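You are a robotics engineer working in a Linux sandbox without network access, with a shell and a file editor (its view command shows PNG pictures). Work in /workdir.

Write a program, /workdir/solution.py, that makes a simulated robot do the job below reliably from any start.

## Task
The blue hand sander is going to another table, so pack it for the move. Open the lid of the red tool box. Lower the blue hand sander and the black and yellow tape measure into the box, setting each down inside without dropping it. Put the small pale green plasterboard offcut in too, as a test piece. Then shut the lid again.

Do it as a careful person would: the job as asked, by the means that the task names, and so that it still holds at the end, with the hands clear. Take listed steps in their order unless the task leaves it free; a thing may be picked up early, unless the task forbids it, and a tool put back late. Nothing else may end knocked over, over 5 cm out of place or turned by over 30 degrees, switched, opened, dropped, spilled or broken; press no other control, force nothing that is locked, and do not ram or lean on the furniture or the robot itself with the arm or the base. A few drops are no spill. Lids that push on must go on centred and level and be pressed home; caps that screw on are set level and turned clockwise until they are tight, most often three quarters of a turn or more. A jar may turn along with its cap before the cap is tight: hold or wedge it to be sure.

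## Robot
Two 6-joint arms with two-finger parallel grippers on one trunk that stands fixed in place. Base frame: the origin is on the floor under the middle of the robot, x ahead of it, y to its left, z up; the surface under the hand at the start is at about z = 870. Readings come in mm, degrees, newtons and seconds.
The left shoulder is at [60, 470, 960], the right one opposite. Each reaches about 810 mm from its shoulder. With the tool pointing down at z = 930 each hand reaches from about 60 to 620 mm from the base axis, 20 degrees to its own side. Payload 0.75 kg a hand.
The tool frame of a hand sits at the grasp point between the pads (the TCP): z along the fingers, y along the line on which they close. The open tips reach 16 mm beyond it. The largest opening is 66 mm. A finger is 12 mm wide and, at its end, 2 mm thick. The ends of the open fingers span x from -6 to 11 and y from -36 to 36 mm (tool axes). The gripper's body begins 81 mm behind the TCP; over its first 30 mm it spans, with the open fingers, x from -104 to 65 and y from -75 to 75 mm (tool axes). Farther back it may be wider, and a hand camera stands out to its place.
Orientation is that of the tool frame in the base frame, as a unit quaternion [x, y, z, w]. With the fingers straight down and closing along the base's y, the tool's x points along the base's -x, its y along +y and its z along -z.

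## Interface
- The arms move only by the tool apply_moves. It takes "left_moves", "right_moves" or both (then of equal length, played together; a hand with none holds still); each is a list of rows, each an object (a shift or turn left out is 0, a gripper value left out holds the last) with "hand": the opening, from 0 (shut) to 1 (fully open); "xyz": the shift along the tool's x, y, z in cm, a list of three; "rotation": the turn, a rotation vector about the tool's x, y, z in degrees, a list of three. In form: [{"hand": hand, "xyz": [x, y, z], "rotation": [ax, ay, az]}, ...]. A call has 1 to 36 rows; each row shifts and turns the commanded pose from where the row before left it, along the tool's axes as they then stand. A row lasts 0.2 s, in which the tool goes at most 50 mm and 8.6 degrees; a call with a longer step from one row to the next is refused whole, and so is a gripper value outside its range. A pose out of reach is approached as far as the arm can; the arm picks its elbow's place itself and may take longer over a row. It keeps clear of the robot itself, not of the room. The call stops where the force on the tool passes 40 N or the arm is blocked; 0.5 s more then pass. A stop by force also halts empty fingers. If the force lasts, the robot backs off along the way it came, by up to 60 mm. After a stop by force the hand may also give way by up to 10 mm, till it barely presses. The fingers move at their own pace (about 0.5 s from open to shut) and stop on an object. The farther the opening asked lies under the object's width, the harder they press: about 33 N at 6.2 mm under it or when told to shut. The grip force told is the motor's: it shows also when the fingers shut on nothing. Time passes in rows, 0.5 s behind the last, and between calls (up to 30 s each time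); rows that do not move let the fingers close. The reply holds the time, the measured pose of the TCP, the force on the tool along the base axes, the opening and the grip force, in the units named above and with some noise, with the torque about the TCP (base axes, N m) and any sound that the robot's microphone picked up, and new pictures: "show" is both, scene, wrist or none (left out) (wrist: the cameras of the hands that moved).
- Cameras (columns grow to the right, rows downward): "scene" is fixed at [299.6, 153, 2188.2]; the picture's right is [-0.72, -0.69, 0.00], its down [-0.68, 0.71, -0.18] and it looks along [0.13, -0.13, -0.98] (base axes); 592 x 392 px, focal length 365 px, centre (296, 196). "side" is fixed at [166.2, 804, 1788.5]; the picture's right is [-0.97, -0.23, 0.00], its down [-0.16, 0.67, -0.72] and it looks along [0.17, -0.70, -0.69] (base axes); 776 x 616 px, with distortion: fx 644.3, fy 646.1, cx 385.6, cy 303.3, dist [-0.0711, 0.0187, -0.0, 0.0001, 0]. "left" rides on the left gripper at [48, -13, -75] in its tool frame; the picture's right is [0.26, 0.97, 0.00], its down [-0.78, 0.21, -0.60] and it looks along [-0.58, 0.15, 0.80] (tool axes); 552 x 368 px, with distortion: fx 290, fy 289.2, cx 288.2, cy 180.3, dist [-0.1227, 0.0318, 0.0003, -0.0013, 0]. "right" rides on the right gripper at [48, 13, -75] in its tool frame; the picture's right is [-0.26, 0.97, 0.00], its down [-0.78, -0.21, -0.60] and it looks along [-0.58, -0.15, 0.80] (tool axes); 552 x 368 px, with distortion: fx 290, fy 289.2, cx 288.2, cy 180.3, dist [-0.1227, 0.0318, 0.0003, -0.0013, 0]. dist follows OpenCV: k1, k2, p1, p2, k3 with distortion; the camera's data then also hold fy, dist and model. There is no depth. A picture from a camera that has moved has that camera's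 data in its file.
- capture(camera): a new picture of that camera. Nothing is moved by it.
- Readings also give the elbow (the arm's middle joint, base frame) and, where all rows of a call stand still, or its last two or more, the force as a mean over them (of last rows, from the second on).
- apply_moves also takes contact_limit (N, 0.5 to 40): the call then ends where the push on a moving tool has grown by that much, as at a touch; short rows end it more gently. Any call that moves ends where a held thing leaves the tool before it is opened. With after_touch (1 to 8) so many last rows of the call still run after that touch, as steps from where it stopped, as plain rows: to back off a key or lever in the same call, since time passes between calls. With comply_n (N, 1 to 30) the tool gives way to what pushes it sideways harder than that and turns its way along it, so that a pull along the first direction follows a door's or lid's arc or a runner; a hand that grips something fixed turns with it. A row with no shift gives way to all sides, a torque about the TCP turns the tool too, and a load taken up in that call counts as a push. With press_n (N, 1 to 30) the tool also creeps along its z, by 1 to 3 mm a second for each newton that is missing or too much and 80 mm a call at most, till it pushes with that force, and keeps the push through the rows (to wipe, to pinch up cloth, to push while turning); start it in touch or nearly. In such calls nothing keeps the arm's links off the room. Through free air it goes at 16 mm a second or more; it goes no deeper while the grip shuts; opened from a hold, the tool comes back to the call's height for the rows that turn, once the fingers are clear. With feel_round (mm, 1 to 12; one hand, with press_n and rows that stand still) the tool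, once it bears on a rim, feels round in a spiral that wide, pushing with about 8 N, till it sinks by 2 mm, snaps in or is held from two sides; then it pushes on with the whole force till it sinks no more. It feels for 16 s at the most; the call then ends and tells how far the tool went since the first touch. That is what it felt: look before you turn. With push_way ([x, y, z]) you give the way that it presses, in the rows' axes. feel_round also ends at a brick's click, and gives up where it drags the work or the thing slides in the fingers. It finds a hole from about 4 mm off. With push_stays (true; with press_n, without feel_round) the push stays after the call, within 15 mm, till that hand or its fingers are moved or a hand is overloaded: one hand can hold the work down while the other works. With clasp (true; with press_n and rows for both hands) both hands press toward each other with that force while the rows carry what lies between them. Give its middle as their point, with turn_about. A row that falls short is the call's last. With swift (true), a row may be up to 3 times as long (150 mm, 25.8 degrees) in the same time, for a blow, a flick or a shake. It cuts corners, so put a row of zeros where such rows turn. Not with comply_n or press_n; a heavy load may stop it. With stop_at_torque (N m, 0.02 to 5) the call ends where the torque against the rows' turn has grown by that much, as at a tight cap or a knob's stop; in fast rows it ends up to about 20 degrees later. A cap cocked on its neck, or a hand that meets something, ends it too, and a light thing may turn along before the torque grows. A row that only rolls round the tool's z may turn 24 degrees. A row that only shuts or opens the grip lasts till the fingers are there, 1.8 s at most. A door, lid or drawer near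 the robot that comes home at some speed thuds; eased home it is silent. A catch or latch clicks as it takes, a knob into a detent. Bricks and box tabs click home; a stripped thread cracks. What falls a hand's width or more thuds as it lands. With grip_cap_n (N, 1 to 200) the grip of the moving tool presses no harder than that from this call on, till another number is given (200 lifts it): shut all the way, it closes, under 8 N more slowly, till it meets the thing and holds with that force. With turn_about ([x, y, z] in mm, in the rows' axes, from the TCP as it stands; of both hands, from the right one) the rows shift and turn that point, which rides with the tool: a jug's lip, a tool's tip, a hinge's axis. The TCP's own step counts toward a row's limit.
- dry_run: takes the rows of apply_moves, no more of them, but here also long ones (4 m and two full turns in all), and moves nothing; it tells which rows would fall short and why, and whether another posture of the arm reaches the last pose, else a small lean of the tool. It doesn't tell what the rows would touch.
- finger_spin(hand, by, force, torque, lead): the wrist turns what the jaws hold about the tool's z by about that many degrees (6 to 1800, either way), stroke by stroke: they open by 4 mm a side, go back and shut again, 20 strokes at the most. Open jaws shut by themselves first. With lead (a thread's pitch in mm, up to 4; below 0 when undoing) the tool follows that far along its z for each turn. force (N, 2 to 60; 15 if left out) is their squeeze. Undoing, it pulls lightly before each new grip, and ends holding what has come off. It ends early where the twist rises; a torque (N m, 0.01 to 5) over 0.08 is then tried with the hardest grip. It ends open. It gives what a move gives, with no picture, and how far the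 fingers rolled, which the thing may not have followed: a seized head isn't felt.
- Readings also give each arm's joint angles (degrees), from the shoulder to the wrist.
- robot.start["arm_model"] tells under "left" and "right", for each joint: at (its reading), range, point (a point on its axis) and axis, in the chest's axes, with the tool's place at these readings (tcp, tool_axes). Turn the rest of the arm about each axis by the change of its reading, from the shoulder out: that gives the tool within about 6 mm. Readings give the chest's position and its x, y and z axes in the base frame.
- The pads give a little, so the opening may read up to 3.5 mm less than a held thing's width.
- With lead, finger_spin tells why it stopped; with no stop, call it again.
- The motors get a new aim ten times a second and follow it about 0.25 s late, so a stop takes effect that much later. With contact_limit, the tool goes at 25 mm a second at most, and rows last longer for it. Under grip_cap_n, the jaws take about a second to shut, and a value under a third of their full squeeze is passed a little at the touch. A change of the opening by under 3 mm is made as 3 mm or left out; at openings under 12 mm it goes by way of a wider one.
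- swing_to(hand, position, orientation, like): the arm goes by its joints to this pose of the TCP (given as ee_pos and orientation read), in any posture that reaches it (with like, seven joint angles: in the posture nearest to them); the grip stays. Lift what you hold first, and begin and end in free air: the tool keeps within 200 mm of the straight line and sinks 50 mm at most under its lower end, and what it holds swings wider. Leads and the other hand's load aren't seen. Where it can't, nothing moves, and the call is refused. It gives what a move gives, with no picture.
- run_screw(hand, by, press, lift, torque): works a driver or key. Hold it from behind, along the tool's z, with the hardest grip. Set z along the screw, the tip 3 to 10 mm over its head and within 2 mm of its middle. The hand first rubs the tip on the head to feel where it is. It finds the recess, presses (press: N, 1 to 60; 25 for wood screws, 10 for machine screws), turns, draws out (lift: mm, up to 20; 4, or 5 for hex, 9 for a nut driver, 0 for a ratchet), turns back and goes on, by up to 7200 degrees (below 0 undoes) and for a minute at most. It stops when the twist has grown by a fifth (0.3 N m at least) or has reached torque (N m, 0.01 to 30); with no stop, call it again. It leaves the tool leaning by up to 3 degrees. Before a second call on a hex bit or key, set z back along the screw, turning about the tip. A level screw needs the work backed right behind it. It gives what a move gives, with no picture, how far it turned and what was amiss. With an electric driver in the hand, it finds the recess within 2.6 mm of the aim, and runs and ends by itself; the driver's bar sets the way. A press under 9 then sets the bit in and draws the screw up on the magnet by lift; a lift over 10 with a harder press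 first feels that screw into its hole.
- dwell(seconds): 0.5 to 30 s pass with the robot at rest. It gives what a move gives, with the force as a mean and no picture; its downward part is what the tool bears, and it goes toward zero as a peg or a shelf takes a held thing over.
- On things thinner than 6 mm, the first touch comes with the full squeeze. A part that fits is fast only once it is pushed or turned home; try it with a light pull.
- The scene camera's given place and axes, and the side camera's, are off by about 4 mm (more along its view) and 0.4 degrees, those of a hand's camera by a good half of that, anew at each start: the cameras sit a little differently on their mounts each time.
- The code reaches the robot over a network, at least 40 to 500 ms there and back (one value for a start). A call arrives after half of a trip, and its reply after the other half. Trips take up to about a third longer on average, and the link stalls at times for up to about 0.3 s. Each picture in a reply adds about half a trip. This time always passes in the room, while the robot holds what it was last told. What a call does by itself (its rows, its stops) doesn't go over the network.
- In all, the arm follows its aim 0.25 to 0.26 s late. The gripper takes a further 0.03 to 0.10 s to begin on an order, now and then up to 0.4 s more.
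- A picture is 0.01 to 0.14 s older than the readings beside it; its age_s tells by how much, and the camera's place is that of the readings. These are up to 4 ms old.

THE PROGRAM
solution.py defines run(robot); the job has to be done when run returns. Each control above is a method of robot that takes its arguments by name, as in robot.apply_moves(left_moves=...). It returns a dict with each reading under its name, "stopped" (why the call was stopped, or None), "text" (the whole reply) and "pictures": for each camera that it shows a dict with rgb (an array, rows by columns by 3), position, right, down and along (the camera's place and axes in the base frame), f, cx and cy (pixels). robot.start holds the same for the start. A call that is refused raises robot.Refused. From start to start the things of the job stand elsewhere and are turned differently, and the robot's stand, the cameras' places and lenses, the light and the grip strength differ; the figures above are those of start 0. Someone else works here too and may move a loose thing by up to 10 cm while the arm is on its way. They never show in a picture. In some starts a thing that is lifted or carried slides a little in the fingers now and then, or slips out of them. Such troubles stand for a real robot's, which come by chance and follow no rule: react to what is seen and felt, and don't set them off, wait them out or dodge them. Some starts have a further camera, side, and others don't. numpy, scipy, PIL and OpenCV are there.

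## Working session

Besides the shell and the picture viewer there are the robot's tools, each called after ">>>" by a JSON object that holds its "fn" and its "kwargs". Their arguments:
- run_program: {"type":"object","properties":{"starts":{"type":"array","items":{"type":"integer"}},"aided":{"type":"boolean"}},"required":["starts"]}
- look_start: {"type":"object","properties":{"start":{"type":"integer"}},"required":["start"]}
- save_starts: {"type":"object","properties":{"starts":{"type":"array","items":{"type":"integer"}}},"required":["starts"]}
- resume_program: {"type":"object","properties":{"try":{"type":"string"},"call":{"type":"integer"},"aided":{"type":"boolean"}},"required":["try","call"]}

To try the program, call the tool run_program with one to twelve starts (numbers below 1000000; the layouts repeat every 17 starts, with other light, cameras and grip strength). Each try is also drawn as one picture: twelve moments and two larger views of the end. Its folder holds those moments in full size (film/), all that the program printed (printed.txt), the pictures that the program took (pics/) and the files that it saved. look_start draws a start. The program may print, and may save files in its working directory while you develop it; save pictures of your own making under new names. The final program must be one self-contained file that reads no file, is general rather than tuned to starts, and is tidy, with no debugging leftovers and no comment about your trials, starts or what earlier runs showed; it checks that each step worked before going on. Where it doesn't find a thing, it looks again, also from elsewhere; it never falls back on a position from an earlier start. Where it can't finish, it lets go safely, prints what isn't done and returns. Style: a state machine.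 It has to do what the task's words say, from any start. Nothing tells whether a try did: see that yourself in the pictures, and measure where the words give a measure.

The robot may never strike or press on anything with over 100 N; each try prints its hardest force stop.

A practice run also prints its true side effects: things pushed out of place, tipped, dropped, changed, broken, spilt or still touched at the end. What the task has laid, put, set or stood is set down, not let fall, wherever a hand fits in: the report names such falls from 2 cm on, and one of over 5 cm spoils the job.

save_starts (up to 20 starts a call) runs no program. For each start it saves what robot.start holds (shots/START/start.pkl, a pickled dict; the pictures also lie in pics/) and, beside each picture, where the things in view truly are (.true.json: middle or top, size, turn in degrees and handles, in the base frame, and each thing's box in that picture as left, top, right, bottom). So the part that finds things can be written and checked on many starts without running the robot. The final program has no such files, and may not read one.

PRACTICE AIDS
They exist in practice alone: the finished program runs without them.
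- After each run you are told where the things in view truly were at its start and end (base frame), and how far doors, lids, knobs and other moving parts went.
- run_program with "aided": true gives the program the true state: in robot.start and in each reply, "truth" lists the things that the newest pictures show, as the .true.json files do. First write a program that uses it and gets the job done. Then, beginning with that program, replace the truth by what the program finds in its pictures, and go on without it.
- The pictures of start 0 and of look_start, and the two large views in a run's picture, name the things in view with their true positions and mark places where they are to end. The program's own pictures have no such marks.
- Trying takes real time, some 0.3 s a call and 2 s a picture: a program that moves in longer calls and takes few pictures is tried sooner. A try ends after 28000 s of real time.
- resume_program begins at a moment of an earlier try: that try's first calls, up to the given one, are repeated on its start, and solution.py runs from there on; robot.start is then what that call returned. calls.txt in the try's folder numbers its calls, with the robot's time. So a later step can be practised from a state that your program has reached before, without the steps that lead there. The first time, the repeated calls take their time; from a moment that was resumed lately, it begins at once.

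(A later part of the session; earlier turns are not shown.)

>>> {"fn": "run_program", "kwargs": {"starts": [420000,421803,423606,425409,427212,429015,430818,432621,434424,436227,438030,439833]}}

```text
start 420000: the program ran to its end; ended at 327 s after 202 calls; force stops 0; side effects: none; picture: runs/054_start420000/film.png
truly, at the start (base frame, mm): fitter's tool box lid middle [379.0, 0.0, 1037.0], turned to -0.0 degrees (shut 0.0, open 105.0); hand sander middle [466.0, 328.0, 911.0], turned 75.0 degrees; fitter's tool box middle [380.0, 0.0, 931.0], turned -101.0 degrees; tape measure middle [357.0, -301.0, 903.0], turned -163.0 degrees; plasterboard offcut middle [592.0, -334.0, 880.0], turned -178.0 degrees; steel pipe middle [527.0, 522.0, 902.0], turned -90.0 degrees
truly, at the end (base frame, mm): fitter's tool box lid middle [391.0, 9.0, 1037.0], turned to -0.0 degrees (shut 0.0, open 105.0); hand sander middle [378.0, 103.0, 915.0], turned 81.0 degrees; fitter's tool box middle [392.0, 8.0, 931.0], turned -99.0 degrees; tape measure middle [433.0, -36.0, 907.0], turned -145.0 degrees; plasterboard offcut middle [367.0, -107.0, 880.0], turned -146.0 degrees; steel pipe middle [527.0, 522.0, 902.0], turned -90.0 degrees
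truly, parts that move: fitter's tool box lid turns from 0 (shut) to 105 (open) degrees: -0 at the start, -0 to 105 on the way, -0 at the end
the sander, the tape measure and the offcut are in the box, and its lid is shut

start 421803: the program ran to its end; ended at 357 s after 233 calls; force stops 0; side effects: none; picture: runs/054_start421803/film.png
truly, at the start (base frame, mm): fitter's tool box lid middle [464.0, -73.0, 1037.0], turned to -0.0 degrees (shut 0.0, open 105.0); hand sander middle [503.0, 276.0, 911.0], turned 17.0 degrees; fitter's tool box middle [465.0, -73.0, 931.0], turned -88.0 degrees; tape measure middle [391.0, -465.0, 903.0], turned 0.0 degrees; plasterboard offcut middle [719.0, -457.0, 880.0], turned -62.0 degrees; steel pipe middle [577.0, 422.0, 902.0], turned -90.0 degrees
truly, at the end (base frame, mm): fitter's tool box lid middle [475.0, -76.0, 1037.0], turned to -0.0 degrees (shut 0.0, open 105.0); hand sander middle [454.0, -2.0, 915.0], turned -89.0 degrees; fitter's tool box middle [476.0, -75.0, 931.0], turned -89.0 degrees; tape measure middle [514.0, -115.0, 907.0], turned 46.0 degrees; plasterboard offcut middle [473.0, -190.0, 880.0], turned -118.0 degrees; steel pipe middle [577.0, 422.0, 902.0], turned -90.0 degrees
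truly, parts that move: fitter's tool box lid turns from 0 (shut) to 105 (open) degrees: -0 at the start, -0 to 105 on the way, -0 at the end
the sander, the tape measure and the offcut are in the box, and its lid is shut

start 423606: the program ran to its end; ended at 402 s after 203 calls; force stops 0; side effects: none; picture: runs/054_start423606/film.png
truly, at the start (base frame, mm): fitter's tool box lid middle [464.0, -23.0, 1037.0], turned to -0.0 degrees (shut 0.0, open 105.0); hand sander middle [462.0, 330.0, 911.0], turned -107.0 degrees; fitter's tool box middle [465.0, -23.0, 931.0], turned -109.0 degrees; tape measure middle [443.0, -432.0, 903.0], turned -113.0 degrees; plasterboard offcut middle [655.0, -442.0, 880.0], turned -29.0 degrees; steel pipe middle [577.0, 522.0, 902.0], turned -90.0 degrees
truly, at the end (base frame, mm): fitter's tool box lid middle [473.0, -26.0, 1037.0], turned to -0.0 degrees (shut 0.0, open 105.0); hand sander middle [471.0, 67.0, 915.0], turned -109.0 degrees; fitter's tool box middle [473.0, -26.0, 931.0], turned -110.0 degrees; tape measure middle [505.0, -63.0, 907.0], turned -156.0 degrees; plasterboard offcut middle [449.0, -151.0, 880.0], turned -96.0 degrees; steel pipe middle [577.0, 522.0, 902.0], turned -90.0 degrees
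truly, parts that move: fitter's tool box lid turns from 0 (shut) to 105 (open) degrees: -0 at the start, -0 to 105 on the way, -0 at the end
the sander, the tape measure and the offcut are in the box, and its lid is shut

start 425409: the program ran to its end; ended at 374 s after 235 calls; force stops 0; side effects: none; picture: runs/054_start425409/film.png
truly, at the start (base frame, mm): fitter's tool box lid middle [448.0, 41.0, 1037.0], turned to -0.0 degrees (shut 0.0, open 105.0); hand sander middle [462.0, 420.0, 911.0], turned 142.0 degrees; fitter's tool box middle [449.0, 41.0, 931.0], turned -85.0 degrees; tape measure middle [538.0, -342.0, 903.0], turned 75.0 degrees; plasterboard offcut middle [643.0, -345.0, 880.0], turned -106.0 degrees; steel pipe middle [527.0, 572.0, 902.0], turned -90.0 degrees
truly, at the end (base frame, mm): fitter's tool box lid middle [458.0, 46.0, 1037.0], turned to -0.0 degrees (shut 0.0, open 105.0); hand sander middle [415.0, 128.0, 915.0], turned 98.0 degrees; fitter's tool box middle [459.0, 46.0, 931.0], turned -82.0 degrees; tape measure middle [499.0, 19.0, 907.0], turned 66.0 degrees; plasterboard offcut middle [459.0, -72.0, 880.0], turned 53.0 degrees; steel pipe middle [527.0, 572.0, 902.0], turned -90.0 degrees
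truly, parts that move: fitter's tool box lid turns from 0 (shut) to 105 (open) degrees: -0 at the start, -0 to 105 on the way, -0 at the end
the sander, the tape measure and the offcut are in the box, and its lid is shut

start 427212: the program ran to its end; ended at 317 s after 203 calls; force stops 0; side effects: none; picture: runs/054_start427212/film.png
truly, at the start (base frame, mm): fitter's tool box lid middle [418.0, -46.0, 1037.0], turned to -0.0 degrees (shut 0.0, open 105.0); hand sander middle [390.0, 271.0, 911.0], turned 173.0 degrees; fitter's tool box middle [419.0, -46.0, 931.0], turned -91.0 degrees; tape measure middle [502.0, -336.0, 903.0], turned 57.0 degrees; plasterboard offcut middle [617.0, -373.0, 880.0], turned 143.0 degrees; steel pipe middle [527.0, 522.0, 902.0], turned -90.0 degrees
truly, at the end (base frame, mm): fitter's tool box lid middle [423.0, -49.0, 1037.0], turned to -0.0 degrees (shut 0.0, open 105.0); hand sander middle [393.0, 42.0, 915.0], turned 87.0 degrees; fitter's tool box middle [424.0, -49.0, 931.0], turned -93.0 degrees; tape measure middle [460.0, -82.0, 907.0], turned 41.0 degrees; plasterboard offcut middle [406.0, -161.0, 880.0], turned 57.0 degrees; steel pipe middle [527.0, 522.0, 902.0], turned -90.0 degrees
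truly, parts that move: fitter's tool box lid turns from 0 (shut) to 105 (open) degrees: -0 at the start, -0 to 105 on the way, -0 at the end
the sander, the tape measure and the offcut are in the box, and its lid is shut

start 429015: the program ran to its end; ended at 383 s after 222 calls; force stops 0; side effects: none; picture: runs/054_start429015/film.png
truly, at the start (base frame, mm): fitter's tool box lid middle [419.0, 10.0, 1037.0], turned to -0.0 degrees (shut 0.0, open 105.0); hand sander middle [449.0, 328.0, 911.0], turned -174.0 degrees; fitter's tool box middle [420.0, 10.0, 931.0], turned -82.0 degrees; tape measure middle [335.0, -369.0, 903.0], turned -72.0 degrees; plasterboard offcut middle [672.0, -339.0, 880.0], turned -68.0 degrees; steel pipe middle [527.0, 522.0, 902.0], turned -90.0 degrees
truly, at the end (base frame, mm): fitter's tool box lid middle [430.0, 11.0, 1037.0], turned to -0.0 degrees (shut 0.0, open 105.0); hand sander middle [390.0, 94.0, 915.0], turned 100.0 degrees; fitter's tool box middle [431.0, 11.0, 931.0], turned -81.0 degrees; tape measure middle [474.0, -16.0, 907.0], turned -127.0 degrees; plasterboard offcut middle [434.0, -107.0, 880.0], turned 53.0 degrees; steel pipe middle [527.0, 522.0, 902.0], turned -90.0 degrees
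truly, parts that move: fitter's tool box lid turns from 0 (shut) to 105 (open) degrees: -0 at the start, -0 to 105 on the way, -0 at the end
the sander, the tape measure and the offcut are in the box, and its lid is shut

start 430818: the program ran to its end; ended at 363 s after 229 calls; force stops 0; side effects: none; picture: runs/054_start430818/film.png
truly, at the start (base frame, mm): fitter's tool box lid middle [411.0, -89.0, 1037.0], turned to -0.0 degrees (shut 0.0, open 105.0); hand sander middle [391.0, 343.0, 911.0], turned -21.0 degrees; fitter's tool box middle [412.0, -89.0, 931.0], turned -87.0 degrees; tape measure middle [383.0, -456.0, 903.0], turned -154.0 degrees; plasterboard offcut middle [624.0, -307.0, 880.0], turned -107.0 degrees; steel pipe middle [527.0, 472.0, 902.0], turned -90.0 degrees
truly, at the end (base frame, mm): fitter's tool box lid middle [421.0, -78.0, 1037.0], turned to -0.0 degrees (shut 0.0, open 105.0); hand sander middle [389.0, 12.0, 915.0], turned -87.0 degrees; fitter's tool box middle [422.0, -78.0, 931.0], turned -86.0 degrees; tape measure middle [460.0, -101.0, 907.0], turned -133.0 degrees; plasterboard offcut middle [419.0, -195.0, 880.0], turned -116.0 degrees; steel pipe middle [527.0, 472.0, 902.0], turned -90.0 degrees
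truly, parts that move: fitter's tool box lid turns from 0 (shut) to 105 (open) degrees: -0 at the start, -0 to 105 on the way, -0 at the end
the sander, the tape measure and the offcut are in the box, and its lid is shut

start 432621: the program ran to its end; ended at 442 s after 234 calls; force stops 0; side effects: none; picture: runs/054_start432621/film.png
truly, at the start (base frame, mm): fitter's tool box lid middle [438.0, -90.0, 1037.0], turned to -0.0 degrees (shut 0.0, open 105.0); hand sander middle [417.0, 277.0, 911.0], turned 139.0 degrees; fitter's tool box middle [439.0, -90.0, 931.0], turned -79.0 degrees; tape measure middle [542.0, -366.0, 903.0], turned -41.0 degrees; plasterboard offcut middle [665.0, -301.0, 880.0], turned 2.0 degrees; steel pipe middle [527.0, 472.0, 902.0], turned -90.0 degrees
truly, at the end (base frame, mm): fitter's tool box lid middle [447.0, -80.0, 1037.0], turned to -0.0 degrees (shut 0.0, open 105.0); hand sander middle [404.0, 1.0, 915.0], turned 101.0 degrees; fitter's tool box middle [448.0, -80.0, 931.0], turned -79.0 degrees; tape measure middle [489.0, -108.0, 907.0], turned 55.0 degrees; plasterboard offcut middle [458.0, -197.0, 880.0], turned 56.0 degrees; steel pipe middle [527.0, 472.0, 902.0], turned -90.0 degrees
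truly, parts that move: fitter's tool box lid turns from 0 (shut) to 105 (open) degrees: -0 at the start, -0 to 105 on the way, -0 at the end
the sander, the tape measure and the offcut are in the box, and its lid is shut

start 434424: the program ran to its end; ended at 397 s after 238 calls; force stops 0; side effects: none; picture: runs/054_start434424/film.png
truly, at the start (base frame, mm): fitter's tool box lid middle [469.0, -70.0, 1037.0], turned to -0.0 degrees (shut 0.0, open 105.0); hand sander middle [442.0, 225.0, 911.0], turned -16.0 degrees; fitter's tool box middle [470.0, -70.0, 931.0], turned -90.0 degrees; tape measure middle [442.0, -454.0, 903.0], turned -83.0 degrees; plasterboard offcut middle [639.0, -328.0, 880.0], turned -7.0 degrees; steel pipe middle [527.0, 472.0, 902.0], turned -90.0 degrees
truly, at the end (base frame, mm): fitter's tool box lid middle [474.0, -72.0, 1037.0], turned to -0.0 degrees (shut 0.0, open 105.0); hand sander middle [443.0, 16.0, 915.0], turned -90.0 degrees; fitter's tool box middle [475.0, -72.0, 931.0], turned -91.0 degrees; tape measure middle [510.0, -99.0, 907.0], turned 44.0 degrees; plasterboard offcut middle [457.0, -188.0, 880.0], turned -122.0 degrees; steel pipe middle [527.0, 472.0, 902.0], turned -90.0 degrees
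truly, parts that move: fitter's tool box lid turns from 0 (shut) to 105 (open) degrees: -0 at the start, -0 to 105 on the way, -0 at the end
the sander, the tape measure and the offcut are in the box, and its lid is shut

start 436227: the program ran to its end; ended at 375 s after 221 calls; force stops 0; side effects: none; picture: runs/054_start436227/film.png
truly, at the start (base frame, mm): fitter's tool box lid middle [372.0, -100.0, 1037.0], turned to -0.0 degrees (shut 0.0, open 105.0); hand sander middle [359.0, 277.0, 911.0], turned 45.0 degrees; fitter's tool box middle [373.0, -100.0, 931.0], turned -89.0 degrees; tape measure middle [293.0, -348.0, 903.0], turned 26.0 degrees; plasterboard offcut middle [650.0, -468.0, 880.0], turned 27.0 degrees; steel pipe middle [477.0, 472.0, 902.0], turned -90.0 degrees
truly, at the end (base frame, mm): fitter's tool box lid middle [385.0, -102.0, 1037.0], turned to -0.0 degrees (shut 0.0, open 105.0); hand sander middle [349.0, -16.0, 915.0], turned -90.0 degrees; fitter's tool box middle [386.0, -102.0, 931.0], turned -90.0 degrees; tape measure middle [425.0, -135.0, 907.0], turned 43.0 degrees; plasterboard offcut middle [408.0, -237.0, 880.0], turned -76.0 degrees; steel pipe middle [477.0, 472.0, 902.0], turned -90.0 degrees
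truly, parts that move: fitter's tool box lid turns from 0 (shut) to 105 (open) degrees: -0 at the start, -0 to 105 on the way, -0 at the end
the sander, the tape measure and the offcut are in the box, and its lid is shut

start 438030: the program ran to its end; ended at 424 s after 238 calls; force stops 0; side effects: none; picture: runs/054_start438030/film.png
truly, at the start (base frame, mm): fitter's tool box lid middle [401.0, -1.0, 1037.0], turned to -0.0 degrees (shut 0.0, open 105.0); hand sander middle [395.0, 401.0, 911.0], turned -62.0 degrees; fitter's tool box middle [402.0, -1.0, 931.0], turned -81.0 degrees; tape measure middle [493.0, -399.0, 903.0], turned -18.0 degrees; plasterboard offcut middle [654.0, -355.0, 880.0], turned -46.0 degrees; steel pipe middle [527.0, 572.0, 902.0], turned -90.0 degrees
truly, at the end (base frame, mm): fitter's tool box lid middle [404.0, -4.0, 1037.0], turned to -0.0 degrees (shut 0.0, open 105.0); hand sander middle [358.0, 76.0, 915.0], turned -81.0 degrees; fitter's tool box middle [405.0, -4.0, 931.0], turned -81.0 degrees; tape measure middle [452.0, -28.0, 907.0], turned 54.0 degrees; plasterboard offcut middle [416.0, -127.0, 880.0], turned -111.0 degrees; steel pipe middle [527.0, 572.0, 902.0], turned -90.0 degrees
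truly, parts that move: fitter's tool box lid turns from 0 (shut) to 105 (open) degrees: -0 at the start, -0 to 105 on the way, -0 at the end
the sander, the tape measure and the offcut are in the box, and its lid is shut

start 439833: the program ran to its end; ended at 419 s after 254 calls; force stops 0; side effects: none; picture: runs/054_start439833/film.png
truly, at the start (base frame, mm): fitter's tool box lid middle [370.0, -119.0, 1037.0], turned to -0.0 degrees (shut 0.0, open 105.0); hand sander middle [388.0, 211.0, 911.0], turned -172.0 degrees; fitter's tool box middle [371.0, -119.0, 931.0], turned -104.0 degrees; tape measure middle [326.0, -495.0, 903.0], turned -92.0 degrees; plasterboard offcut middle [598.0, -311.0, 880.0], turned 77.0 degrees; steel pipe middle [477.0, 472.0, 902.0], turned -90.0 degrees
truly, at the end (base frame, mm): fitter's tool box lid middle [382.0, -120.0, 1037.0], turned to -0.0 degrees (shut 0.0, open 105.0); hand sander middle [378.0, -27.0, 915.0], turned -106.0 degrees; fitter's tool box middle [383.0, -121.0, 931.0], turned -105.0 degrees; tape measure middle [417.0, -156.0, 907.0], turned 28.0 degrees; plasterboard offcut middle [344.0, -223.0, 880.0], turned 28.0 degrees; steel pipe middle [477.0, 472.0, 902.0], turned -90.0 degrees
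truly, parts that move: fitter's tool box lid turns from 0 (shut) to 105 (open) degrees: -0 at the start, -0 to 105 on the way, -0 at the end
the sander, the tape measure and the offcut are in the box, and its lid is shut
```

>>> {"fn": "run_program", "kwargs": {"starts": [441636,443439,445242,447045,448848,680016,697013,731005,748006,782007,833016,867009]}}

```text
start 441636: the program ran to its end; ended at 380 s after 219 calls; force stops 0; side effects: none; picture: runs/055_start441636/film.png
truly, at the start (base frame, mm): fitter's tool box lid middle [437.0, -44.0, 1037.0], turned to -0.0 degrees (shut 0.0, open 105.0); hand sander middle [500.0, 284.0, 911.0], turned -50.0 degrees; fitter's tool box middle [438.0, -44.0, 931.0], turned -102.0 degrees; tape measure middle [400.0, -341.0, 903.0], turned 55.0 degrees; plasterboard offcut middle [651.0, -441.0, 880.0], turned 75.0 degrees; steel pipe middle [577.0, 472.0, 902.0], turned -90.0 degrees
truly, at the end (base frame, mm): fitter's tool box lid middle [443.0, -43.0, 1037.0], turned to -0.0 degrees (shut 0.0, open 105.0); hand sander middle [435.0, 46.0, 915.0], turned -103.0 degrees; fitter's tool box middle [444.0, -43.0, 931.0], turned -102.0 degrees; tape measure middle [475.0, -76.0, 907.0], turned 32.0 degrees; plasterboard offcut middle [409.0, -152.0, 880.0], turned 48.0 degrees; steel pipe middle [577.0, 472.0, 902.0], turned -90.0 degrees
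truly, parts that move: fitter's tool box lid turns from 0 (shut) to 105 (open) degrees: -0 at the start, -0 to 105 on the way, -0 at the end
the sander, the tape measure and the offcut are in the box, and its lid is shut

start 443439: the program ran to its end; ended at 328 s after 195 calls; force stops 0; side effects: none; picture: runs/055_start443439/film.png
truly, at the start (base frame, mm): fitter's tool box lid middle [393.0, -76.0, 1037.0], turned to -0.0 degrees (shut 0.0, open 105.0); hand sander middle [454.0, 261.0, 911.0], turned -109.0 degrees; fitter's tool box middle [394.0, -76.0, 931.0], turned -91.0 degrees; tape measure middle [309.0, -413.0, 903.0], turned 26.0 degrees; plasterboard offcut middle [644.0, -341.0, 880.0], turned -130.0 degrees; steel pipe middle [477.0, 472.0, 902.0], turned -90.0 degrees
truly, at the end (base frame, mm): fitter's tool box lid middle [398.0, -68.0, 1037.0], turned to -0.0 degrees (shut 0.0, open 105.0); hand sander middle [373.0, 17.0, 915.0], turned -91.0 degrees; fitter's tool box middle [399.0, -68.0, 931.0], turned -91.0 degrees; tape measure middle [438.0, -95.0, 907.0], turned 42.0 degrees; plasterboard offcut middle [412.0, -200.0, 880.0], turned 103.0 degrees; steel pipe middle [477.0, 472.0, 902.0], turned -90.0 degrees
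truly, parts that move: fitter's tool box lid turns from 0 (shut) to 105 (open) degrees: -0 at the start, -0 to 105 on the way, -0 at the end
the sander, the tape measure and the offcut are in the box, and its lid is shut

start 445242: the program ran to its end; ended at 426 s after 246 calls; force stops 0; side effects: none; picture: runs/055_start445242/film.png
truly, at the start (base frame, mm): fitter's tool box lid middle [415.0, 44.0, 1037.0], turned to -0.0 degrees (shut 0.0, open 105.0); hand sander middle [475.0, 380.0, 911.0], turned -119.0 degrees; fitter's tool box middle [416.0, 44.0, 931.0], turned -84.0 degrees; tape measure middle [438.0, -367.0, 903.0], turned -114.0 degrees; plasterboard offcut middle [614.0, -282.0, 880.0], turned -144.0 degrees; steel pipe middle [527.0, 572.0, 902.0], turned -90.0 degrees
truly, at the end (base frame, mm): fitter's tool box lid middle [421.0, 44.0, 1037.0], turned to -0.0 degrees (shut 0.0, open 105.0); hand sander middle [380.0, 131.0, 915.0], turned 96.0 degrees; fitter's tool box middle [422.0, 44.0, 931.0], turned -84.0 degrees; tape measure middle [465.0, 17.0, 907.0], turned -115.0 degrees; plasterboard offcut middle [410.0, -74.0, 880.0], turned -129.0 degrees; steel pipe middle [527.0, 572.0, 902.0], turned -90.0 degrees
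truly, parts that move: fitter's tool box lid turns from 0 (shut) to 105 (open) degrees: -0 at the start, -0 to 105 on the way, -0 at the end
the sander, the tape measure and the offcut are in the box, and its lid is shut

start 447045: the program ran to its end; ended at 386 s after 237 calls; force stops 0; side effects: none; picture: runs/055_start447045/film.png
truly, at the start (base frame, mm): fitter's tool box lid middle [361.0, -42.0, 1037.0], turned to -0.0 degrees (shut 0.0, open 105.0); hand sander middle [433.0, 289.0, 911.0], turned 38.0 degrees; fitter's tool box middle [362.0, -42.0, 931.0], turned -84.0 degrees; tape measure middle [552.0, -418.0, 903.0], turned -109.0 degrees; plasterboard offcut middle [724.0, -358.0, 880.0], turned 158.0 degrees; steel pipe middle [527.0, 472.0, 902.0], turned -90.0 degrees
truly, at the end (base frame, mm): fitter's tool box lid middle [375.0, -24.0, 1037.0], turned to -0.0 degrees (shut 0.0, open 105.0); hand sander middle [338.0, 62.0, 915.0], turned -81.0 degrees; fitter's tool box middle [376.0, -23.0, 931.0], turned -83.0 degrees; tape measure middle [421.0, -47.0, 907.0], turned -131.0 degrees; plasterboard offcut middle [378.0, -145.0, 880.0], turned -114.0 degrees; steel pipe middle [527.0, 472.0, 902.0], turned -90.0 degrees
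truly, parts that move: fitter's tool box lid turns from 0 (shut) to 105 (open) degrees: -0 at the start, -0 to 105 on the way, -0 at the end
the sander, the tape measure and the offcut are in the box, and its lid is shut

start 448848: the program ran to its end; ended at 497 s after 244 calls; force stops 0; side effects: none; picture: runs/055_start448848/film.png
truly, at the start (base frame, mm): fitter's tool box lid middle [385.0, -16.0, 1037.0], turned to -0.0 degrees (shut 0.0, open 105.0); hand sander middle [480.0, 327.0, 911.0], turned -92.0 degrees; fitter's tool box middle [386.0, -16.0, 931.0], turned -97.0 degrees; tape measure middle [501.0, -391.0, 903.0], turned -118.0 degrees; plasterboard offcut middle [665.0, -495.0, 880.0], turned 116.0 degrees; steel pipe middle [527.0, 472.0, 902.0], turned -90.0 degrees
truly, at the end (base frame, mm): fitter's tool box lid middle [389.0, -20.0, 1037.0], turned to -0.0 degrees (shut 0.0, open 105.0); hand sander middle [371.0, 74.0, 915.0], turned -100.0 degrees; fitter's tool box middle [390.0, -20.0, 931.0], turned -100.0 degrees; tape measure middle [424.0, -51.0, 907.0], turned -147.0 degrees; plasterboard offcut middle [359.0, -131.0, 880.0], turned -132.0 degrees; steel pipe middle [527.0, 472.0, 902.0], turned -90.0 degrees
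truly, parts that move: fitter's tool box lid turns from 0 (shut) to 105 (open) degrees: -0 at the start, -0 to 105 on the way, -0 at the end
the sander, the tape measure and the offcut are in the box, and its lid is shut

start 680016: the program ran to its end; ended at 382 s after 223 calls; force stops 0; side effects: none; picture: runs/055_start680016/film.png
truly, at the start (base frame, mm): fitter's tool box lid middle [464.0, -73.0, 1037.0], turned to -0.0 degrees (shut 0.0, open 105.0); hand sander middle [503.0, 276.0, 911.0], turned 17.0 degrees; fitter's tool box middle [465.0, -73.0, 931.0], turned -88.0 degrees; tape measure middle [391.0, -465.0, 903.0], turned 0.0 degrees; plasterboard offcut middle [719.0, -457.0, 880.0], turned -62.0 degrees; steel pipe middle [577.0, 422.0, 902.0], turned -90.0 degrees
truly, at the end (base frame, mm): fitter's tool box lid middle [477.0, -73.0, 1037.0], turned to -0.0 degrees (shut 0.0, open 105.0); hand sander middle [444.0, 10.0, 915.0], turned -90.0 degrees; fitter's tool box middle [478.0, -73.0, 931.0], turned -89.0 degrees; tape measure middle [518.0, -102.0, 907.0], turned 45.0 degrees; plasterboard offcut middle [471.0, -190.0, 880.0], turned -121.0 degrees; steel pipe middle [577.0, 422.0, 902.0], turned -90.0 degrees
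truly, parts that move: fitter's tool box lid turns from 0 (shut) to 105 (open) degrees: -0 at the start, -0 to 105 on the way, -0 at the end
the sander, the tape measure and the offcut are in the box, and its lid is shut

start 697013: the program ran to its end; ended at 415 s after 249 calls; force stops 0; side effects: none; picture: runs/055_start697013/film.png
truly, at the start (base frame, mm): fitter's tool box lid middle [361.0, -42.0, 1037.0], turned to -0.0 degrees (shut 0.0, open 105.0); hand sander middle [433.0, 289.0, 911.0], turned 38.0 degrees; fitter's tool box middle [362.0, -42.0, 931.0], turned -84.0 degrees; tape measure middle [552.0, -418.0, 903.0], turned -109.0 degrees; plasterboard offcut middle [724.0, -358.0, 880.0], turned 158.0 degrees; steel pipe middle [527.0, 472.0, 902.0], turned -90.0 degrees
truly, at the end (base frame, mm): fitter's tool box lid middle [372.0, -27.0, 1037.0], turned to -0.0 degrees (shut 0.0, open 105.0); hand sander middle [336.0, 59.0, 915.0], turned -83.0 degrees; fitter's tool box middle [373.0, -27.0, 931.0], turned -84.0 degrees; tape measure middle [417.0, -45.0, 907.0], turned -131.0 degrees; plasterboard offcut middle [373.0, -146.0, 880.0], turned -115.0 degrees; steel pipe middle [527.0, 472.0, 902.0], turned -90.0 degrees
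truly, parts that move: fitter's tool box lid turns from 0 (shut) to 105 (open) degrees: -0 at the start, -0 to 105 on the way, -0 at the end
the sander, the tape measure and the offcut are in the box, and its lid is shut

start 731005: the program ran to its end; ended at 380 s after 220 calls; force stops 0; side effects: none; picture: runs/055_start731005/film.png
truly, at the start (base frame, mm): fitter's tool box lid middle [438.0, -90.0, 1037.0], turned to -0.0 degrees (shut 0.0, open 105.0); hand sander middle [417.0, 277.0, 911.0], turned 139.0 degrees; fitter's tool box middle [439.0, -90.0, 931.0], turned -79.0 degrees; tape measure middle [542.0, -366.0, 903.0], turned -41.0 degrees; plasterboard offcut middle [665.0, -301.0, 880.0], turned 2.0 degrees; steel pipe middle [527.0, 472.0, 902.0], turned -90.0 degrees
truly, at the end (base frame, mm): fitter's tool box lid middle [439.0, -79.0, 1037.0], turned to -0.0 degrees (shut 0.0, open 105.0); hand sander middle [393.0, 1.0, 915.0], turned 101.0 degrees; fitter's tool box middle [440.0, -78.0, 931.0], turned -79.0 degrees; tape measure middle [476.0, -101.0, 907.0], turned -110.0 degrees; plasterboard offcut middle [450.0, -186.0, 880.0], turned 69.0 degrees; steel pipe middle [527.0, 472.0, 902.0], turned -90.0 degrees
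truly, parts that move: fitter's tool box lid turns from 0 (shut) to 105 (open) degrees: -0 at the start, -0 to 105 on the way, -0 at the end
the sander, the tape measure and the offcut are in the box, and its lid is shut

start 748006: the program ran to its end; ended at 420 s after 249 calls; force stops 0; side effects: none; picture: runs/055_start748006/film.png
truly, at the start (base frame, mm): fitter's tool box lid middle [469.0, -70.0, 1037.0], turned to -0.0 degrees (shut 0.0, open 105.0); hand sander middle [442.0, 225.0, 911.0], turned -16.0 degrees; fitter's tool box middle [470.0, -70.0, 931.0], turned -90.0 degrees; tape measure middle [442.0, -454.0, 903.0], turned -83.0 degrees; plasterboard offcut middle [639.0, -328.0, 880.0], turned -7.0 degrees; steel pipe middle [527.0, 472.0, 902.0], turned -90.0 degrees
truly, at the end (base frame, mm): fitter's tool box lid middle [478.0, -73.0, 1039.0], turned to -0.0 degrees (shut 0.0, open 105.0); hand sander middle [454.0, 2.0, 917.0], turned -91.0 degrees; fitter's tool box middle [481.0, -74.0, 934.0], turned -91.0 degrees; tape measure middle [520.0, -109.0, 910.0], turned 45.0 degrees; plasterboard offcut middle [465.0, -193.0, 882.0], turned -121.0 degrees; steel pipe middle [527.0, 472.0, 902.0], turned -90.0 degrees
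truly, parts that move: fitter's tool box lid turns from 0 (shut) to 105 (open) degrees: -0 at the start, -0 to 105 on the way, -0 at the end
the sander, the tape measure and the offcut are in the box, and its lid is shut

start 782007: the program ran to its end; ended at 455 s after 230 calls; force stops 0; side effects: none; picture: runs/055_start782007/film.png
truly, at the start (base frame, mm): fitter's tool box lid middle [372.0, -100.0, 1037.0], turned to -0.0 degrees (shut 0.0, open 105.0); hand sander middle [359.0, 277.0, 911.0], turned 45.0 degrees; fitter's tool box middle [373.0, -100.0, 931.0], turned -89.0 degrees; tape measure middle [293.0, -348.0, 903.0], turned 26.0 degrees; plasterboard offcut middle [650.0, -468.0, 880.0], turned 27.0 degrees; steel pipe middle [477.0, 472.0, 902.0], turned -90.0 degrees
truly, at the end (base frame, mm): fitter's tool box lid middle [376.0, -105.0, 1037.0], turned to -0.0 degrees (shut 0.0, open 105.0); hand sander middle [349.0, -18.0, 915.0], turned -92.0 degrees; fitter's tool box middle [377.0, -105.0, 931.0], turned -92.0 degrees; tape measure middle [417.0, -136.0, 907.0], turned 41.0 degrees; plasterboard offcut middle [386.0, -236.0, 880.0], turned -79.0 degrees; steel pipe middle [477.0, 472.0, 902.0], turned -90.0 degrees; plaster crumb middle [620.0, 283.0, 878.0], turned 10.0 degrees
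truly, parts that move: fitter's tool box lid turns from 0 (shut) to 105 (open) degrees: -0 at the start, -0 to 105 on the way, -0 at the end
the sander, the tape measure and the offcut are in the box, and its lid is shut

start 833016: the program ran to its end; ended at 359 s after 216 calls; force stops 0; side effects: none; picture: runs/055_start833016/film.png
truly, at the start (base frame, mm): fitter's tool box lid middle [464.0, -73.0, 1037.0], turned to -0.0 degrees (shut 0.0, open 105.0); hand sander middle [503.0, 276.0, 911.0], turned 17.0 degrees; fitter's tool box middle [465.0, -73.0, 931.0], turned -88.0 degrees; tape measure middle [391.0, -465.0, 903.0], turned 0.0 degrees; plasterboard offcut middle [719.0, -457.0, 880.0], turned -62.0 degrees; steel pipe middle [577.0, 422.0, 902.0], turned -90.0 degrees
truly, at the end (base frame, mm): fitter's tool box lid middle [466.0, -72.0, 1037.0], turned to -0.0 degrees (shut 0.0, open 105.0); hand sander middle [432.0, 11.0, 915.0], turned -88.0 degrees; fitter's tool box middle [467.0, -72.0, 931.0], turned -89.0 degrees; tape measure middle [503.0, -95.0, 907.0], turned 46.0 degrees; plasterboard offcut middle [458.0, -184.0, 880.0], turned -119.0 degrees; steel pipe middle [577.0, 422.0, 902.0], turned -90.0 degrees
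truly, parts that move: fitter's tool box lid turns from 0 (shut) to 105 (open) degrees: -0 at the start, -0 to 105 on the way, -0 at the end
the sander, the tape measure and the offcut are in the box, and its lid is shut

start 867009: the program ran to its end; ended at 377 s after 223 calls; force stops 0; side effects: none; picture: runs/055_start867009/film.png
truly, at the start (base frame, mm): fitter's tool box lid middle [370.0, -119.0, 1037.0], turned to -0.0 degrees (shut 0.0, open 105.0); hand sander middle [388.0, 211.0, 911.0], turned -172.0 degrees; fitter's tool box middle [371.0, -119.0, 931.0], turned -104.0 degrees; tape measure middle [326.0, -495.0, 903.0], turned -92.0 degrees; plasterboard offcut middle [598.0, -311.0, 880.0], turned 77.0 degrees; steel pipe middle [477.0, 472.0, 902.0], turned -90.0 degrees
truly, at the end (base frame, mm): fitter's tool box lid middle [382.0, -121.0, 1037.0], turned to -0.0 degrees (shut 0.0, open 105.0); hand sander middle [368.0, -24.0, 915.0], turned -105.0 degrees; fitter's tool box middle [383.0, -121.0, 931.0], turned -105.0 degrees; tape measure middle [423.0, -160.0, 907.0], turned -151.0 degrees; plasterboard offcut middle [347.0, -233.0, 880.0], turned 44.0 degrees; steel pipe middle [477.0, 472.0, 902.0], turned -90.0 degrees
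truly, parts that move: fitter's tool box lid turns from 0 (shut) to 105 (open) degrees: -0 at the start, -0 to 105 on the way, -0 at the end
the sander, the tape measure and the offcut are in the box, and its lid is shut
```

View /workdir/runs/055_start748006/film.png

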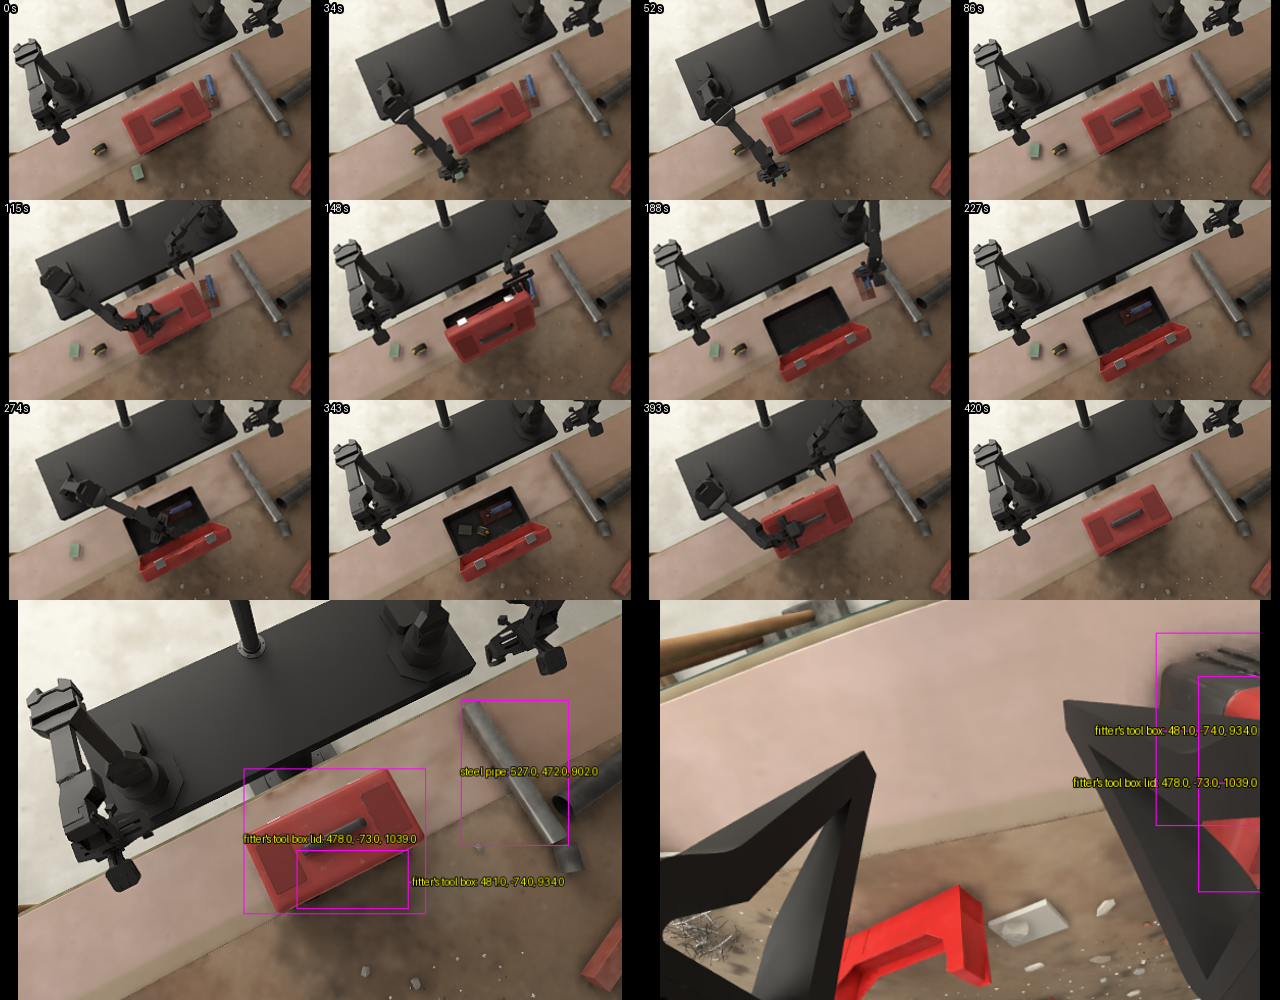

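View /workdir/runs/055_start782007/film.png

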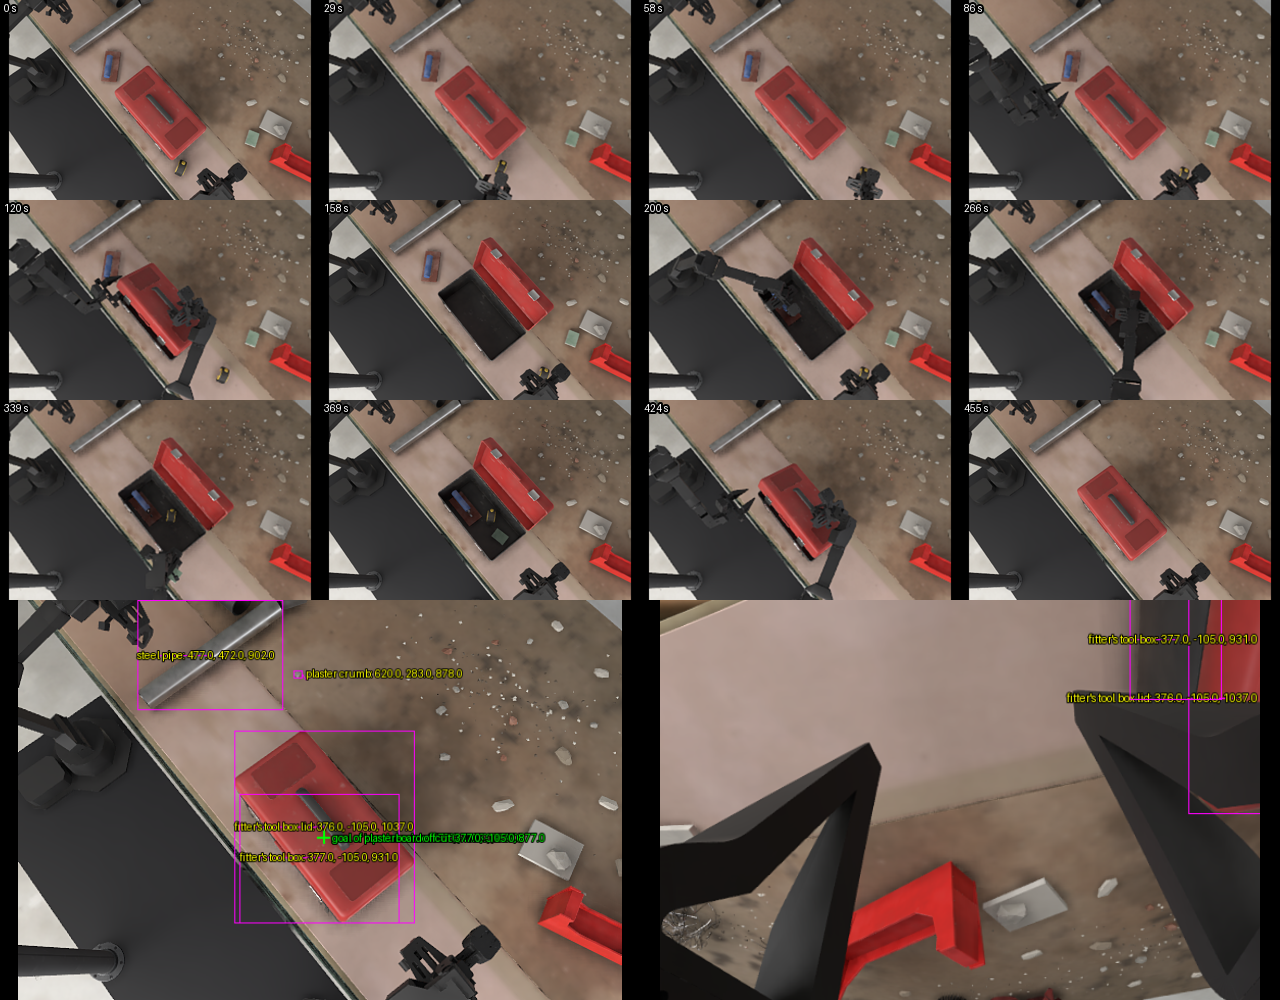

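```bash
cd /workdir && cmp solution.py dev/final_v3.py && for d in runs/05[45]_*; do cmp -s $d/solution.py solution.py || echo "differs $d"; done; cat runs/05[45]_*/printed.txt | sort | uniq -c; ls runs/055_start748006/film
```

```text
     24 the sander, the tape measure and the offcut are in the box, and its lid is shut
00_0s.png
01_34s.png
02_52s.png
03_86s.png
04_115s.png
05_148s.png
06_188s.png
07_227s.png
08_274s.png
09_343s.png
10_393s.png
11_420s.png
```

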